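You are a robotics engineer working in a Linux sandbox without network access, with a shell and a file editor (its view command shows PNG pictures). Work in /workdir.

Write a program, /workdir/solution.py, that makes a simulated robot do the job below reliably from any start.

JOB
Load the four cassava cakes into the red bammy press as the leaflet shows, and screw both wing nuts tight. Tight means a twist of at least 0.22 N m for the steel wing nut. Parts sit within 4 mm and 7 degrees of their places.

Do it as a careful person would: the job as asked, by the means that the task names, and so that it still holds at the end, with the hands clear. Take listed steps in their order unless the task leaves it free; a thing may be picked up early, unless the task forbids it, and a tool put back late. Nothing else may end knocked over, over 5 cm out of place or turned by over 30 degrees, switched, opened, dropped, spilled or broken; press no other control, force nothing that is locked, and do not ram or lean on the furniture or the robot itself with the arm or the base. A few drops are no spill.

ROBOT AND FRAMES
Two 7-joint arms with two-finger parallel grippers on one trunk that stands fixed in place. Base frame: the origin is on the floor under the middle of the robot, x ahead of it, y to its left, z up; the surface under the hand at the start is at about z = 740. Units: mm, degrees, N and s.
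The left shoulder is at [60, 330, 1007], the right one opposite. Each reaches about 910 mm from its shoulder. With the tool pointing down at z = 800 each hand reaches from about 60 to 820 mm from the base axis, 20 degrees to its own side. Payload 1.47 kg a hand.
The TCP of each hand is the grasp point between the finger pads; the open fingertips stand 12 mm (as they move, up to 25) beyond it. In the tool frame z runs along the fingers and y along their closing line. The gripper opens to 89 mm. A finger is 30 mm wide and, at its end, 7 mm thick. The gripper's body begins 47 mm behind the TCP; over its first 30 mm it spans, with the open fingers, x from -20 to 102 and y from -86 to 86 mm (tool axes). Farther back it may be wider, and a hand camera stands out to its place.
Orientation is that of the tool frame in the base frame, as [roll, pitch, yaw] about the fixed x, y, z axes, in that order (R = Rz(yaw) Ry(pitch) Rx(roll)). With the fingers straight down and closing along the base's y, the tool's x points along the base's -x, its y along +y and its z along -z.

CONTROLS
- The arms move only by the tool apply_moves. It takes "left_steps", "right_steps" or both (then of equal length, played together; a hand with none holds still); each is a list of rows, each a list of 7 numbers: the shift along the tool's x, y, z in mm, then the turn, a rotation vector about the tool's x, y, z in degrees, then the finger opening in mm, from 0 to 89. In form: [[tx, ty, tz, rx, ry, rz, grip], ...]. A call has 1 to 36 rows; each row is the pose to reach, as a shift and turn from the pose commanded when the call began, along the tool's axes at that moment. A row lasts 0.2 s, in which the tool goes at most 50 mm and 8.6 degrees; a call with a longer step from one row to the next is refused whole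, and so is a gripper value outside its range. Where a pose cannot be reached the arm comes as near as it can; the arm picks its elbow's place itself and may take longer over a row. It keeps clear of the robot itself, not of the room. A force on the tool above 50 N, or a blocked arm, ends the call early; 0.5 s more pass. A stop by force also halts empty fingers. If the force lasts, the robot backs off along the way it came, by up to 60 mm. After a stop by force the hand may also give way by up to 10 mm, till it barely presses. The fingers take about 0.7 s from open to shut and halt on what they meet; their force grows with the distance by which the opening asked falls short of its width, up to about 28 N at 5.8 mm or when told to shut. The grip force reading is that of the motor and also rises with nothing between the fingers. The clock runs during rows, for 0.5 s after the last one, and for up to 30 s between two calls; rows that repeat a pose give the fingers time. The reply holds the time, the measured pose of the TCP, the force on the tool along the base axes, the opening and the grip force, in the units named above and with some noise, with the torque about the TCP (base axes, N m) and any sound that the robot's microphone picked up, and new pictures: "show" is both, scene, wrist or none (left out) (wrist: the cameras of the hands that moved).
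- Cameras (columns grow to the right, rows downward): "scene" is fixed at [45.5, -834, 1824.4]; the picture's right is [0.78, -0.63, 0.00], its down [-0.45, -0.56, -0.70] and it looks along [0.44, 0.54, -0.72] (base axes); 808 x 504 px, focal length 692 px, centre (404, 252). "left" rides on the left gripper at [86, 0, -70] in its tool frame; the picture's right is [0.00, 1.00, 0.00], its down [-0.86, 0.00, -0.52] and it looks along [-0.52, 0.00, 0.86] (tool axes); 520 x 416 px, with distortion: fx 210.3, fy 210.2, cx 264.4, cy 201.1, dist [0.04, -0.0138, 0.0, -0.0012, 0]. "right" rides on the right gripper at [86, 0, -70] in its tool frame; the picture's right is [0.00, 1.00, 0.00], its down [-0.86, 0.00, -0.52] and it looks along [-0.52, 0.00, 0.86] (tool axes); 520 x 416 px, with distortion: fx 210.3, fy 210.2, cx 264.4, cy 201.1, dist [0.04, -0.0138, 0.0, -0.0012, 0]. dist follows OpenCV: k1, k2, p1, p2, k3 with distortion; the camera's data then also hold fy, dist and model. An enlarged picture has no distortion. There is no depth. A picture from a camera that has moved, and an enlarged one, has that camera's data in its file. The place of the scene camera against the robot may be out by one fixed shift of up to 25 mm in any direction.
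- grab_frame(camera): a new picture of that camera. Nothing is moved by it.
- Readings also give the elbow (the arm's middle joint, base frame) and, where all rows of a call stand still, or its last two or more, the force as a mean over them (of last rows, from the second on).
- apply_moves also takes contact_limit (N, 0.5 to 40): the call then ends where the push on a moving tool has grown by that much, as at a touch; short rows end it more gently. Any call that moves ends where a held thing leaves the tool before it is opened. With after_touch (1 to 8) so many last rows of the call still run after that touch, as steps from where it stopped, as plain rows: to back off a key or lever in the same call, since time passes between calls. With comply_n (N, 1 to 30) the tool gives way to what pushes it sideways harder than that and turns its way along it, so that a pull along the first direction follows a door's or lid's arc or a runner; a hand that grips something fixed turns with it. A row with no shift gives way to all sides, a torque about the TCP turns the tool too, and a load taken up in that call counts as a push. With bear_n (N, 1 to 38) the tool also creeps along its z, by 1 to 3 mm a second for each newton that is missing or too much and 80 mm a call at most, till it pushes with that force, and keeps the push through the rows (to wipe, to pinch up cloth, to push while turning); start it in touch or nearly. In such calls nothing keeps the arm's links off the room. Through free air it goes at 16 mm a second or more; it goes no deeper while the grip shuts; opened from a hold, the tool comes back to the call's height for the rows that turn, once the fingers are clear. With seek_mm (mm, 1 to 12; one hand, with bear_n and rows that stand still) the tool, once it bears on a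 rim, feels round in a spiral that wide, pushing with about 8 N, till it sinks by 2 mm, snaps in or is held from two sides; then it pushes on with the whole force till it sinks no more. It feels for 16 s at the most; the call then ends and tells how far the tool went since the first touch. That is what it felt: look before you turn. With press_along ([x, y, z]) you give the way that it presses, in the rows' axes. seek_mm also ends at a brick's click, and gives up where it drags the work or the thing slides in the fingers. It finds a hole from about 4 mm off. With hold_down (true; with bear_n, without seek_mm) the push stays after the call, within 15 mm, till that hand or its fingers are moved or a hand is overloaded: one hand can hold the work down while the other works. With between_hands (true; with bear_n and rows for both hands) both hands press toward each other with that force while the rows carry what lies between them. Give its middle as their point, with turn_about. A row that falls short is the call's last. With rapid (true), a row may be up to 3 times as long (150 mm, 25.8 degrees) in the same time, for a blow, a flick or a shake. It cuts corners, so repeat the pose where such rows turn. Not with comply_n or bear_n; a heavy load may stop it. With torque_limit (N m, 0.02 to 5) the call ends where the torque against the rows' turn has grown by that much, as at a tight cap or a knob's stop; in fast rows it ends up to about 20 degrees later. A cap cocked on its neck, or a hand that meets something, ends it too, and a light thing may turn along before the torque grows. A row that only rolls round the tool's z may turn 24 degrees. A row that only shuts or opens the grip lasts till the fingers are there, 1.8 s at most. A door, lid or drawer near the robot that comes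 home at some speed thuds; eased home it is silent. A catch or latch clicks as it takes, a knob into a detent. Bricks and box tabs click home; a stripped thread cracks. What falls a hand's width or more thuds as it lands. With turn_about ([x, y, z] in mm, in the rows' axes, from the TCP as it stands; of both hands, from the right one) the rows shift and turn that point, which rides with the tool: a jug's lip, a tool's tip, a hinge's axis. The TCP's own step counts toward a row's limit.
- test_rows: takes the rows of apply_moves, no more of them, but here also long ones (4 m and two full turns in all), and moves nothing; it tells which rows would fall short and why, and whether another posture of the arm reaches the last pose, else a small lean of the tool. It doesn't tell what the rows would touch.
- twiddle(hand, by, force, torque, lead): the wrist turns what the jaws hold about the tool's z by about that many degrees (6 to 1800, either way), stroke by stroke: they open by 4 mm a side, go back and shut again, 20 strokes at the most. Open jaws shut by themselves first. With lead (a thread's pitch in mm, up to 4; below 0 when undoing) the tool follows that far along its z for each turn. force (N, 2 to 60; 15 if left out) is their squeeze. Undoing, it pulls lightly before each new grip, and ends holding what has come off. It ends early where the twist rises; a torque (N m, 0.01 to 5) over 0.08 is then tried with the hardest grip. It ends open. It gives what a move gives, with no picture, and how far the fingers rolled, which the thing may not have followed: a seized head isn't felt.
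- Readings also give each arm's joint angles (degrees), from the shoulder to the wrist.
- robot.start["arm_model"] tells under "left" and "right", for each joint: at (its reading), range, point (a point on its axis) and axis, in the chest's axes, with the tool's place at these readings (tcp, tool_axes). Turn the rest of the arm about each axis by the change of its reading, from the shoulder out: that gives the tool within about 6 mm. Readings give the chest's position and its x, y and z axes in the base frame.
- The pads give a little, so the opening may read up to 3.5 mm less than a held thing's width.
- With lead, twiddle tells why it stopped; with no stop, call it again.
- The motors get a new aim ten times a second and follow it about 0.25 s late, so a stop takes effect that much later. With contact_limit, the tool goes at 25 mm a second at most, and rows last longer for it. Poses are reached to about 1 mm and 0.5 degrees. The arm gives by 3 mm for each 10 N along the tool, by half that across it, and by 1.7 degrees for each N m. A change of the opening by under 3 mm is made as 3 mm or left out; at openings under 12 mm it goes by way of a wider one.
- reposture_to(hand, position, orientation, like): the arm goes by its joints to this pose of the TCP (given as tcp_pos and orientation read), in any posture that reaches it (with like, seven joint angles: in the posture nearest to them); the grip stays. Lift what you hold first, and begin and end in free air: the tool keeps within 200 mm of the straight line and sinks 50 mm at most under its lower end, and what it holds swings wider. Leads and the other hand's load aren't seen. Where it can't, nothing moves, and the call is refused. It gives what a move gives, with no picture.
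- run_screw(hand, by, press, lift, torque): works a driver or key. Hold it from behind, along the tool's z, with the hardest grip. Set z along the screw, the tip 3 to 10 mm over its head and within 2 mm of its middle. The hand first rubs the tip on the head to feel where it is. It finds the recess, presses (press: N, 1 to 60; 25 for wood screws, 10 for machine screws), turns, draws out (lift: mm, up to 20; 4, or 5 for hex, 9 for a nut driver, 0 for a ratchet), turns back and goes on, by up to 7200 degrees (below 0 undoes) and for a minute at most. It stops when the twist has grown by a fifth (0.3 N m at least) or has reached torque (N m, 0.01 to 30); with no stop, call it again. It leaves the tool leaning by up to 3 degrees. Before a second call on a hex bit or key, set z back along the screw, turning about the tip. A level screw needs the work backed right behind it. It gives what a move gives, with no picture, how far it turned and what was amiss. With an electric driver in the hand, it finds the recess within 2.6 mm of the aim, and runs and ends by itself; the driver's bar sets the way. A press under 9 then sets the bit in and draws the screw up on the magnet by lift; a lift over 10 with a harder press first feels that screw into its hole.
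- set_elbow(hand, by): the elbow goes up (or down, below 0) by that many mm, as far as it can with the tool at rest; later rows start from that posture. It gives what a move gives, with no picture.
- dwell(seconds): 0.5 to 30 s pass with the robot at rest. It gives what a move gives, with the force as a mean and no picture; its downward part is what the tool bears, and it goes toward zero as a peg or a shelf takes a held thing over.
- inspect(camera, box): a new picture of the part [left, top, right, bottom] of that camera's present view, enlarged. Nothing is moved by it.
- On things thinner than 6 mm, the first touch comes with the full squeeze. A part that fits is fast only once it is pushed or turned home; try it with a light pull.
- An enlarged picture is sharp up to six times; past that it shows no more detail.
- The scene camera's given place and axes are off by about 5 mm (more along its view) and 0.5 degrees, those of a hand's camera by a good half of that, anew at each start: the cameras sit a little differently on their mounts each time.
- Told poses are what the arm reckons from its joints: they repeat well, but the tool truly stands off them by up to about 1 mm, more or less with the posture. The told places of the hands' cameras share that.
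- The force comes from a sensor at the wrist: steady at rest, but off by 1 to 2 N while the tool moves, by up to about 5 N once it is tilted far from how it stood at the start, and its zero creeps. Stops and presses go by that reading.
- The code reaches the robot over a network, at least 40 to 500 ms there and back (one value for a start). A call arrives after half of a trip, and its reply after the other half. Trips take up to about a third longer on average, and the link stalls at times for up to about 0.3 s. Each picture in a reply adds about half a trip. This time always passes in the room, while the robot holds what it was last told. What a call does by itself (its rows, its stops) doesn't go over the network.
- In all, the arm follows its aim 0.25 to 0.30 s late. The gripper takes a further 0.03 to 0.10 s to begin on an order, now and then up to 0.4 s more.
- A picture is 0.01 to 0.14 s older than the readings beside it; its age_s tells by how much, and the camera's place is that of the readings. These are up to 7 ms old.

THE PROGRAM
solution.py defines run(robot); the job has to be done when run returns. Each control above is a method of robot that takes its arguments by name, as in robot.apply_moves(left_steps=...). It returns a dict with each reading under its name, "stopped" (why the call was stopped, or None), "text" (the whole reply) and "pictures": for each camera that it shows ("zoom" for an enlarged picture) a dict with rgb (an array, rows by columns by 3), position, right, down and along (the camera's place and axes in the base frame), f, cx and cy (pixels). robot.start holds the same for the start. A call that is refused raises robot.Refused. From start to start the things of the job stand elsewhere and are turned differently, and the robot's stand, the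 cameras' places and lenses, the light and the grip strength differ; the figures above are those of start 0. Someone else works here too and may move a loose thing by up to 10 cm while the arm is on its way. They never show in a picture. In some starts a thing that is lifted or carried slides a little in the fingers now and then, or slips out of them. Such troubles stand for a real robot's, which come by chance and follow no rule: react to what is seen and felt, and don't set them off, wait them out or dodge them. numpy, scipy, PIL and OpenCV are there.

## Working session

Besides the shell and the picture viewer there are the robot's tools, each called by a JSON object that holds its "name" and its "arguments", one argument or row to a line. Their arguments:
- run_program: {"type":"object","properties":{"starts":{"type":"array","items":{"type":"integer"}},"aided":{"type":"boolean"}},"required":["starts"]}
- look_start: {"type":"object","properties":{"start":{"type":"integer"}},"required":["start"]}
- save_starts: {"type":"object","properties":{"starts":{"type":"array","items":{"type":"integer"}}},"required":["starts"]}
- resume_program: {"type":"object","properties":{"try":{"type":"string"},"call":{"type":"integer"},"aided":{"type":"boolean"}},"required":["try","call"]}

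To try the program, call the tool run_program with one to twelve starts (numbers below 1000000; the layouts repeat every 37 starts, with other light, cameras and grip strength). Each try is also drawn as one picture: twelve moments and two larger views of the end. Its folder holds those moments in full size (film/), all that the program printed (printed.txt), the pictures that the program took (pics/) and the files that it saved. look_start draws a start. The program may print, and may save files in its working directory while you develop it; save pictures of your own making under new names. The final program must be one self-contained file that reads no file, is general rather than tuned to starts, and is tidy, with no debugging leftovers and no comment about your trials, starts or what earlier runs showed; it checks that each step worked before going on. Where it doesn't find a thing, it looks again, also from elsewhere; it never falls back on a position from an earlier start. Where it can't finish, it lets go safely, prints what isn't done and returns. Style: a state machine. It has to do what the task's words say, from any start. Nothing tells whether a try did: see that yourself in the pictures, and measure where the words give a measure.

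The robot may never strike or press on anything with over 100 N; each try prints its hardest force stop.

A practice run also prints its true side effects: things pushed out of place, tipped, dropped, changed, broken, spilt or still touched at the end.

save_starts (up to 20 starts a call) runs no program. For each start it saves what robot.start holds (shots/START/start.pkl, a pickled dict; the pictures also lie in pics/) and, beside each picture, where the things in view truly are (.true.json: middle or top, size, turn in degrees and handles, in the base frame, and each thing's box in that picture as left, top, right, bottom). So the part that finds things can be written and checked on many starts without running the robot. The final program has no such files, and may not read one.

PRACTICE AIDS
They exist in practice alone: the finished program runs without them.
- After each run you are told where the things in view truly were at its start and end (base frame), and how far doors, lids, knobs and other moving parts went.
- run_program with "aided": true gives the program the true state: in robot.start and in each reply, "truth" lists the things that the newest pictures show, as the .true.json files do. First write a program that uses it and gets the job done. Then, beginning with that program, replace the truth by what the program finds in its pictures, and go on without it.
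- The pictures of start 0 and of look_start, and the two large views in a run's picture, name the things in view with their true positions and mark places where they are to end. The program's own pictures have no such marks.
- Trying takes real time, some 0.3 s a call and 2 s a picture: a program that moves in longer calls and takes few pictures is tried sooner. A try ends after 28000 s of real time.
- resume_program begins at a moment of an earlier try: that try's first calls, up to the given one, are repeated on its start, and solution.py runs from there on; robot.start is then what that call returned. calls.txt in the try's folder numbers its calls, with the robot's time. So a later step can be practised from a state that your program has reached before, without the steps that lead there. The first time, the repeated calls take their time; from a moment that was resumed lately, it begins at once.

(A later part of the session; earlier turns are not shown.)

```bash
cd /workdir; ls dev src; wc -l src/*.py
```

```text
dev:
__pycache__
base.py
build.py
cakestat.py
devsol.py
dimfit.py
drawworld.py
ed.py
exp_cake.py
exp_nut.py
fix11.npy
fix11b.npy
harness.py
kin.py
lg.sh
lib.py
mont.py
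nuttest.py
odd.sh
plantest.py
press.pkl
res.sh
seg.sh
sets.py
sm.sh
survey_collect.py
surveytest.py
tr.py
vis.py
wedgetest.py

src:
a_head.py
b_shapes.py
c_view.py
d_world.py
e_hand.py
f_plan.py
g_job.py
   134 src/a_head.py
   210 src/b_shapes.py
   168 src/c_view.py
   409 src/d_world.py
   271 src/e_hand.py
   295 src/f_plan.py
   472 src/g_job.py
  1959 total
```

```bash
cd /workdir; cat src/g_job.py
```

```text
# ---------------------------------------------------------------- the job

# Places on the table over which the hands look, and the halves of the picture that they enlarge.
SURVEY = {"left": ((470, 260), (770, 220)), "right": ((480, -130), (780, -170), (720, -540), (460, -520))}
SURVEY_TWISTS = ((18.0, 25.0), (310.0, 320.0), (50.0, 65.0), (160.0, 180.0, 200.0))
TILES = ((10, 15, 270, 223), (250, 15, 510, 223))
ANY_TWIST = np.arange(40.0, 321.0, 20.0)

# The fingers shut on a cake in steps, and hold it with about 3 N.
CAKE_OPENINGS = (45.0, 41.0, 37.0)
# How far over its seat a part's foot may stop and still be in.
SEATING = {"ring": 3.0, "cake": 3.5, "plunger": 5.0, "bar": 4.0, "nut": 1.8}
# A nut is turned by its hub; it may slip by the backlash before the pads meet its wings.
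HUB, NUT_OPENING, BACKLASH = 18.0, 52.0, 24.0
BAR_TOP = FOOT["bar"] + 18
# The twist (N m) at which the nuts are left, and the most that is used to draw a high bar home.
TIGHT, TIGHTEST = 0.5, 0.8
# The job is given up after so many steps in which no part has gone in.
PATIENCE = 70


class Job:
    """The state machine: each state does one step and gives the name of the next."""

    def __init__(self, robot):
        self.robot, self.world, readings = robot, World(), dict(robot.start)
        self.hands = [Hand(robot, name, readings, self.world) for name in ("right", "left")]
        self.planner = Planner(self.world, self.hands)
        self.hand, self.move, self.held = self.hands[0], None, None
        self.focus, self.lost, self.wedged = None, None, None
        self.surveys, self.steps, self.misses, self.nudges = 0, 0, 0, 0
        self.run_down, self.tight, self.torque, self.reviewed = set(), set(), TIGHT, False

    def run(self, state="survey"):
        while state:
            stage(self, state)  #dev
            self.steps += 1
            try:
                state = getattr(self, state)() if self.steps < PATIENCE + 20 * (self.held is not None) else None
            except (Trouble, self.robot.Refused) as trouble:
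                print(f"Step '{state}' did not work out: {trouble}")
                note("TROUBLE", trouble)  #dev
                self.misses += 1
                state = "recover" if state != "recover" else "choose" if self.held is None else "let_go"
        self.finish()

    def use(self, hand):
        """Gives this hand the table to itself."""
        for other in self.hands:
            if other is not hand:
                other.park()
        if hand.winding > (60 if hand is self.hand and self.surveys else 20):
            hand.park()
        self.hand = hand

    def seat(self, part):
        """Books a part as being in its place."""
        self.world.parts = [other for other in self.world.parts
                            if other.slot is not None or np.linalg.norm(other.middle - part.middle) > 15] + [part]
        self.steps, self.nudges, self.planner.spoilt = 0, 0, []

    # Finding

    def survey(self):
        """Looks over the whole table, and measures the cameras on the press the first time."""
        views, twists = [], SURVEY_TWISTS[self.surveys % len(SURVEY_TWISTS)]
        self.steps += 12
        for hand in reversed(self.hands):
            self.use(hand)
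            for point in SURVEY[hand.name]:
                pose = hand.viewpoint(np.array([*point, TABLE]), 420, twists, 10)
                if pose:
                    hand.travel(pose, 89)
                    views += [(hand, hand.view(tile)) for tile in TILES]
        self.surveys += 1
        if not all(hand.calibrated for hand in self.hands):
            self.world.find_fixtures([view for _, view in views])
            if "press" not in self.world.fixtures:
                return "survey"
            self.world.find_bar([view for _, view in views])
            for hand in self.hands:
                if not hand.calibrated:
                    self.use(hand)
                    hand.calibrate(0.7 if any(other.calibrated for other in self.hands) else 8)
                    note("calibrated", hand.name, hand.calibrated, hand.correction, self.world.press.p)  #dev
        views = [view.correct(hand.correction) for hand, view in views]
        self.world.find_fixtures(views)
        self.world.find_bar(views)
        for view in views:
            self.world.observe(view)
        for view, kind in product(views, self.world.missing()):
            if kind != "bar":
                self.world.find_small_things(view, kind)
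        note("missing", self.world.missing(), " ".join(f"{p.kind[0]}{p.middle[:2].round().astype(int)}{round(p.pose.lean)}" for p in self.world.loose()))  #dev
        return "choose"

    def search(self):
        """Looks round the place where a part was lost, from up to three sides."""
        kind, twists = self.lost, ANY_TWIST
        for distance, radius in ((400, 330),) * 2 if kind == "bar" else ((230, 125), (330, 190), (230, 125)):
            options = [(hand, hand.viewpoint(self.focus, distance, twists))
                       for hand in sorted(self.hands, key=lambda hand: hand is not self.hand)]
            hand, pose = next((option for option in options if option[1]), (None, None))
            if hand is None:
                continue
            self.use(hand)
            hand.travel(pose, 89)
            twists = twists[np.abs(twists - hand.twist) > 50]
            view = hand.look(self.focus, radius)
            draw(view, SHAPES["press"], self.world.press)  #dev
            for slot in self.world.free_slots(kind) if kind == self.next_kind() else ():
                part = self.world.in_slot(view, kind, slot)
                if part:
                    self.seat(part)
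                elif kind == "cake" and self.world.filled(view, slot) and self.nudges < 4:
                    self.wedged = slot
                    return "nudge"
            if kind == "bar":
                self.world.find_bar([view])
            self.world.observe(view)
            if kind != "bar":
                self.world.find_small_things(view, kind)
            note("missing", self.world.missing())  #dev
            if kind not in self.world.missing() or not len(twists):
                break
        return "choose"

    def next_kind(self):
        return next((kind for kind in COUNT if self.world.free_slots(kind)), None)

    def choose(self):
        kind = self.next_kind()
        if kind is None:
            return "screw"
        self.move = self.planner.plan(kind) if self.world.loose(kind) else None
        if self.move is None:
            return "survey"
        self.misses = 0
        note("move", self.move.part.kind, self.move.hand.name, self.move.slot, round(self.move.cost), self.move.part.middle, round(self.move.part.pose.lean), "tilt", round(180 - self.move.pick.lean), round(180 - self.move.place.lean))  #dev
        return "fetch"

    # Moving a part

    def fetch(self):
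        """Looks at the part from close by, and takes it."""
        move, hand, part = self.move, self.move.hand, self.move.part
        self.focus, self.lost = part.middle, part.kind
        if is_round(part.kind, part.pose):
            part.pose = Pose(part.pose.p, about_z(heading(move.pick.R[:, 1]) - 90))
        self.planner.spoilt.append(move.pick)
        self.use(hand)
        if part.kind == "bar" and move.slot is not None:
            self.sight_studs()
        hand.travel(move.pick.raised(HOVER), move.opening)
        before, part.sharpness = part.pose, 0.0
        view = hand.look(part.middle, 180 if part.kind == "bar" else 95)
        self.world.observe(view)
        draw(view, part.shape, part.pose)  #dev
        if part.last_view is not view:
            note("pick shift [0 0 0] False")  #dev
            self.world.parts = [other for other in self.world.parts if other is not part]
            return "search" if part.kind in self.world.missing() else "choose"
        change = turn_vector(part.pose.R @ before.R.T)
        pick = move.pick.turned(about_z(change[2]), self.focus).shifted(part.middle - self.focus)
        pick = pick.raised(np.clip(move.pick.p[2] - pick.p[2], -2, 2))
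        around, above = hand.gaps(pick.p[None], pick.R[None], move.opening, part)
        note("pick shift", pick.p - move.pick.p, change.round(), "gap", round(around.min(), 1))  #dev
        if around.min() < 0 or above.min() < -0.5 or flat_norm(change) > 12 or abs(change[2]) > 15:
            return "choose"
        hand.go_straight(pick.raised(42))
        hand.settle(pick.raised(42), 0.7)
        if hand.lower(pick, 6, 4) > 2:
            raise Trouble(f"the fingers met something on their way to the {part.kind}")
        for opening in CAKE_OPENINGS if part.kind == "cake" else (move.width - 9,):
            hand.set_opening(opening, rows=3)
        self.world.parts.remove(part)
        if not hand.gripping or part.kind != "cake" and not -6 < hand.read("opening") - move.width < 3:
            raise Trouble(f"the fingers missed the {part.kind}")
        across = hand.pose.R[:, 1]
        self.held = hand.pose.inverse() @ part.pose.shifted(across * dot(hand.pose.p - pick.p, across))
        return "carry"

    def sight_studs(self):
        """Measures the studs from where the hand is going to hold the bar, which will hide them."""
        hand, press, shifts = self.hand, self.world.press, []
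        hand.travel(self.move.place.raised(50), 89)
        studs = sorted((press((x, 0, STUD_TOP - TABLE)) for x in STUDS), key=lambda stud: flat_distance(stud, hand.pose.p))
        for stud in studs:
            view = hand.look(stud - 25 * UP, 40)
            screens = self.world.screens(stud, but=[SHAPES["press"]])
            fit = view.locate(SHAPES["stud"], [Pose(stud)], 3, (3, 3, 0.01, 0.01, 0.01, 0.01), screens)
            note("stud", round(fit.quality, 2), fit.count, fit.pose.p - stud)  #dev
            draw(view, SHAPES["stud"], fit.pose, screens)  #dev
            if fit.quality < 0.5:
                break
            shifts.append(fit.pose.p - stud)
        if shifts:
            along = studs[1] - studs[0]
            angle = wrap(heading(along + shifts[-1] - shifts[0]) - heading(along))
            self.world.fixtures["press"] = press.turned(about_z(angle), studs[0]).shifted(shifts[0] * (1, 1, 0))

    def carry(self):
        move, part = self.move, self.move.part
        foot = (move.place @ self.held).p[2]
        above = 50 if move.slot is None else RIM[part.kind] + 26 - foot
        self.hand.travel(move.place.raised(above), load=self.held(skin(part.shape.solids, 12)))
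        return "set_down" if move.slot is None else "set_in"

    def measure_held(self):
        """Finds how the part sits in the fingers; gives the picture (None if unclear) and whether it has shifted."""
        hand, kind = self.hand, self.move.part.kind
        if not hand.gripping:
            raise Trouble(f"the {kind} has left the fingers")
        tool, shape = hand.pose, SHAPES["squeezed cake" if kind == "cake" and self.move.width > 30 else kind]
        expected, freedom = tool @ self.held, (3, 0.7, 3, 1.5, 6, 0.1 if kind == "cake" else 2)
        if kind == "bar":
            view = hand.look(expected((np.sign(expected.local(tool.p)[0]) * 125, 0, 0)), 80)
        else:
            view = hand.look(expected(shape.middle) - 14 * UP, 56)
        fit = view.fit(shape, expected, freedom, frame=tool.R, reaches=(2.5, 1.6, 1.0, 0.7))
        if fit.quality < 0.8:
            rolls = (-20, -10, 0, 10, 20) if kind == "nut" else (0,)
            poses = [(expected @ Pose(np.zeros(3), about_z(roll))).turned(turn(pitch * tool.R[:, 1]), tool.p).raised(-drop)
                     for roll, pitch, drop in product(rolls, range(-24, 25, 6), np.arange(-3, 13, 1.5))]
            fit = max(fit, view.locate(shape, poses, 3, freedom, frame=tool.R), key=lambda fit: fit.quality)
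        note("held", round(fit.quality, 2), fit.count, tool.local(fit.pose.p) - self.held.p, "lean", round(fit.pose.lean, 1))  #dev
        draw(view, shape, fit.pose)  #dev
        if fit.quality < FAIR_FIT or not looks_like(view, kind, fit.pose):
            return None, False
        self.held = tool.inverse() @ fit.pose
        return view, angle_between(fit.pose.axis, expected.axis) > 6

    def measure_seat(self, view):
        """Where the held part is to sit, as this picture shows its seat, its ring or its stud."""
        kind, slot = self.move.part.kind, self.move.slot
        screens = [(SHAPES[kind], self.hand.pose @ self.held)]
        if kind in ("cake", "plunger"):
            self.world.sight_ring(view, slot, screens)
        seat = self.world.slot_pose(kind, slot)
        if kind not in ("ring", "nut"):
            return seat
        shape, start = SHAPES["seat" if kind == "ring" else "stud"], Pose([*seat.p[:2], RIM[kind]])
        screens += [(part.shape, part.pose) for part in self.world.parts if part.slot is not None]
        fit = view.locate(shape, [start], 5, (3, 3, 0.8, 0.01, 0.01, 0.01), screens)
        note("target", round(fit.quality, 2), fit.count, fit.pose.p - start.p)  #dev
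        draw(view, shape, fit.pose, screens, True)  #dev
        return seat.shifted(fit.pose.p - start.p) if fit.quality > FAIR_FIT else seat

    def change_goal(self, to_slot):
        move = self.planner.replan(self.move, self.held, to_slot)
        note("new goal", move and (move.slot, move.place.p, round(180 - move.place.lean)))  #dev
        self.move = move or self.move
        return "carry"

    def set_in(self):
        """Lines the part up with its place by one picture of both, and lowers it gently."""
        hand, move, kind = self.hand, self.move, self.move.part.kind
        view, shifted = self.measure_held()
        if shifted or view is None:
            return self.change_goal(shifted)
        seat = self.measure_seat(view)
        held = stood_up(hand.pose @ self.held)
        yaw = wrap(2 * (heading(seat.R[:, 0]) - heading(held.R[:, 0]))) / 2 if kind == "bar" else 0.0
        place = Pose(seat.p, about_z(yaw) @ held.R) @ self.held.inverse()
        entry = place.raised(RIM[kind] + 3 - FOOT[kind])
        hand.go_straight(entry, 6)
        hand.settle(entry)
        lift = max(0.0, FINGER_FLOOR[kind] - lowest_finger(place, move.width))
        force, step = (2.5, 0.7) if kind == "cake" else (4, 0.7 if kind == "nut" else 1.5)
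        hand.lower(place.raised(lift or -2), force, step)
        note("lowered: off", hand.pose.p - place.raised(lift).p, "lift", round(lift, 1))  #dev
        if kind == "bar" and hand.pose.p[2] - place.p[2] < SEATING[kind]:
            hand.wiggle()
            hand.lower(place.raised(-2), force, step)
            note("wiggled: off", hand.pose.p - place.p)  #dev
        if kind != "cake" and hand.pose.p[2] - place.p[2] - lift > SEATING[kind]:
            hand.seek(4)
            note("sought: off", hand.pose.p - place.raised(lift).p)  #dev
        if hand.pose.p[2] - place.p[2] - lift > SEATING[kind]:
            raise Trouble(f"the {kind} does not go in")
        return "release"

    def set_down(self):
        """Puts the part on the table, to be taken again in a better way."""
        hand, move, part = self.hand, self.move, self.move.part
        view, shifted = self.measure_held()
        if shifted or view is None:
            return self.change_goal(False) if shifted else "let_go"
        held = move.place @ self.held
        floor = self.world.floor(held.p)
        height = min(held(part.shape.corners)[:, 2].min(), lowest_finger(move.place, move.width) - 1.5) - floor
        hand.go_straight(move.place.raised(7 - height), 12)
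        left = hand.lower(move.place.raised(-0.5 - height), 3, 1.0)
        note("set down: left", round(left, 1))  #dev
        held = hand.pose @ self.held
        pose = part.shape.resting(stood_up(held).R if held.lean < 42 else held.R, held(part.shape.middle), floor)
        self.world.parts.append(Part(part.kind, pose))
        return "release"

    def let_go(self):
        """Lowers a part that it cannot see, or can take nowhere, onto whatever is under it."""
        hand = self.hand
        self.move = self.move._replace(slot=None)
        hand.lower(hand.pose.raised(TABLE + 2 - lowest_finger(hand.pose, self.move.width)), 3, 3)
        return "release"

    def release(self):
        hand = self.hand
        self.focus = (hand.pose @ self.held)(self.move.part.shape.middle)
        hand.set_opening(self.move.width + 8)
        self.held, start = None, hand.pose
        hand.go(straight(start, start.raised(12), 4) + straight(start.raised(12), start.raised(60), 16))
        return "check"

    def check(self):
        """Looks whether the part has stayed where it was let go."""
        kind, slot = self.move.part.kind, self.move.slot
        if slot is None:
            self.world.observe(self.hand.look(self.focus, 95))
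            return "search" if kind in self.world.missing() else "choose"
        seat = self.world.slot_pose(kind, slot)
        view = self.hand.look(seat(SHAPES[kind].middle), 200 if kind == "bar" else 50)
        part = self.world.in_slot(view, kind, slot)
        if part:
            self.seat(part)
            return "choose"
        if kind == "cake" and self.world.filled(view, slot):
            self.wedged = slot
            return "nudge"
        return "search"

    def nudge(self):
        """Presses a cake that is wedged in its ring down flat, lightly, with the shut fingers."""
        seat = self.world.slot_pose("cake", self.wedged)
        flat = Pose([*seat.p[:2], FOOT["plunger"] + fingertip(0)], tool_axes(0.0, 0.0))
        hand, tool = self.planner.upright_stance(flat.raised(30), ALL_ROUND, 20)
        self.nudges += 1
        self.use(hand)
        hand.travel(tool, 0)
        hand.settle(tool)
        left = hand.lower(tool.raised(-31), min(3 + self.nudges, 5.5), 0.7)
        note("nudged: left", round(left, 1))  #dev
        hand.go_straight(tool.raised(25), 12)
        hand.set_opening(70)
        part = self.world.in_slot(hand.look(seat.p + 15 * UP, 50), "cake", self.wedged)
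        if part:
            self.seat(part)
            return "choose"
        self.focus, self.lost = seat.p, "cake"
        return "search"

    def recover(self):
        """Draws back; tries again with a part that is still in the fingers, or else looks for it."""
        hand = self.hand
        if self.held is not None and hand.gripping:
            hand.follow(straight(hand.pose, hand.pose.raised(np.clip(940 - hand.pose.p[2], 1, 32)), 6))
            if self.misses > 4:
                return "let_go"
            return self.change_goal(False) if self.misses >= 2 else "carry"
        if self.held is not None:
            self.focus, self.held = (hand.pose @ self.held).p * (1, 1, 0) + PLATE_TOP * UP, None
        if hand.asked < 80:
            hand.set_opening(max(hand.asked, hand.read("opening")) + 12)
        hand.follow(straight(hand.pose, hand.pose.raised(np.clip(940 - hand.pose.p[2], 10, HOVER)), 10))
        return "search" if self.lost in self.world.missing() else "choose"

    # Screwing

    def measure_nut(self, slot):
        """Finds how a nut is turned and how far down its stud it has come."""
        nut = self.world.seated("nut")[slot]
        view = self.hand.look(nut.middle, 40)
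        poses = [Pose(nut.pose.p, about_z(angle)).raised(rise) for angle in range(0, 180, 4) for rise in (-4, -2, 0, 2, 4)]
        fit = view.locate(nut.shape, poses, 2, (1.5, 1.5, 3, 2, 2, 20))
        note("nut", slot, round(fit.quality, 2), fit.count, fit.pose.p, round(heading(fit.pose.R[:, 0])), "lean", round(fit.pose.lean, 1))  #dev
        draw(view, nut.shape, fit.pose)  #dev
        if fit.quality < FAIR_FIT:
            self.world.parts.remove(nut)
            self.focus, self.lost = nut.middle, "nut"
            raise Trouble("the nut is not on its stud")
        nut.pose = stood_up(fit.pose)
        return nut.pose.p[2]

    def over_nut(self, nut):
        """The hand, and its pose, whose pads close on the nut's hub with the wings between them."""
        tool = Pose(nut.pose.p + (5 + fingertip(HUB)) * UP, tool_axes(heading(nut.pose.R[:, 0]), 0.0))
        return self.planner.upright_stance(tool, np.array([0.0, 180.0]), NUT_OPENING, nut)

    def turn_nut(self, slot, lowest, step, torque):
        """Screws a nut down to the lowest height by half turns; gives the angle if it gets tight before."""
        nut = self.world.seated("nut")[slot]
        hand, tool = self.over_nut(nut)
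        self.use(hand)
        hand.travel(tool.raised(45), NUT_OPENING)
        wanted = (self.measure_nut(slot) - lowest) / THREAD_PITCH * 360
        tool = min((Pose(nut.pose.p + (5 + fingertip(HUB)) * UP, tool_axes(heading(nut.pose.R[:, 0]) + half, 0.0))
                    for half in (0, 180)), key=lambda pose: pose.gap(hand.pose)[1])
        hand.go_straight(tool.raised(24), 10)
        hand.settle(tool.raised(24), 0.7)
        if hand.lower(tool, 5, 3) > 2:
            raise Trouble("the fingers met something on their way to the nut")
        turned, tight = 0.0, False
        while not tight and turned < wanted - 10:
            if turned:
                hand.roll(-180, 22.5, torque)
                hand.settle(Pose(tool.p - THREAD_PITCH * turned / 360 * UP, hand.pose.R), 0.9)
            hand.set_opening(HUB - 9)
            if not -4 < hand.read("opening") - HUB < 8:
                raise Trouble("the fingers missed the nut")
            before = hand.twist
            tight = hand.roll(np.clip(100 + hand.side * (before - 180), 15, wanted - turned + 5), step, torque)
            turned += abs(hand.twist - before) + 0.1
            hand.set_opening(NUT_OPENING)
        note("turned", round(turned), "of", round(wanted), tight)  #dev
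        nut.pose = nut.pose.raised(-THREAD_PITCH * turned / 360)
        hand.go_straight(hand.pose.raised(45), 10)
        self.measure_nut(slot)
        return turned if tight else None

    def screw(self):
        """Runs both nuts down until they are nearly on the bar, so that it stays level."""
        for slot in sorted(set(self.world.seated("nut")) - self.run_down, reverse=self.hand.side > 0):
            self.turn_nut(slot, BAR_TOP + 0.5, 22.5, 0.7 * TIGHT)
            self.run_down.add(slot)
        return "tighten"

    def tighten(self):
        """Tightens the nuts evenly and in turn, until neither gives any more and the bar is home."""
        nuts = self.world.seated("nut")
        slot = max(set(nuts) - self.tight, key=lambda slot: nuts[slot].pose.p[2])
        even = min(nut.pose.p[2] for nut in nuts.values()) - 1.2
        self.steps += 2
        turned = self.turn_nut(slot, BAR_TOP - 4 if self.tight else max(even, BAR_TOP - 4), 5, self.torque)
        if turned is None:
            self.tight = set()
            return "tighten"
        if nuts[slot].pose.p[2] > BAR_TOP + 4:
            raise Trouble("the nut is stuck above the bar")
        self.tight = {slot} | (self.tight if turned < BACKLASH + 25 else set())
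        if len(self.tight) < len(nuts):
            return "tighten"
        if max(nut.pose.p[2] for nut in nuts.values()) > BAR_TOP + 0.7 and self.torque < TIGHTEST:
            self.tight, self.torque = set(), TIGHTEST
            return "tighten"
        return "review"

    def review(self):
        """Draws back to where the hand's camera sees the whole press, and checks the bar."""
        hand, middle = self.hands[0], self.world.slot_pose("bar", 0).p
        self.use(hand)
        hand.travel(hand.viewpoint(middle, 350, np.arange(230.0, 311, 20)) or hand.parking, 89)
        self.reviewed = self.world.in_slot(hand.look(middle, 200), "bar", 0) is not None
        return None

    def finish(self):
        """Tells what is not done, and in that case takes the hands out of the way."""
        undone = [f"{kind} {slot + 1} is not in its place" for kind in COUNT for slot in self.world.free_slots(kind)]
        undone += [f"nut {slot + 1} is not tight" for slot in range(COUNT["nut"]) if slot not in self.tight]
        if not undone:
            print("The press is loaded and both nuts are tight" + ("." if self.reviewed else "; the last look was unclear."))
            return
        print("Not done: " + "; ".join(undone) + ".")
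        for hand in self.hands:
            try:
                hand.set_opening(max(hand.asked, hand.read("opening") + 10))
                hand.park()
            except (Trouble, self.robot.Refused) as trouble:
                print(f"The {hand.name} arm stays where it is: {trouble}")


def run(robot):
    Job(robot).run()
```

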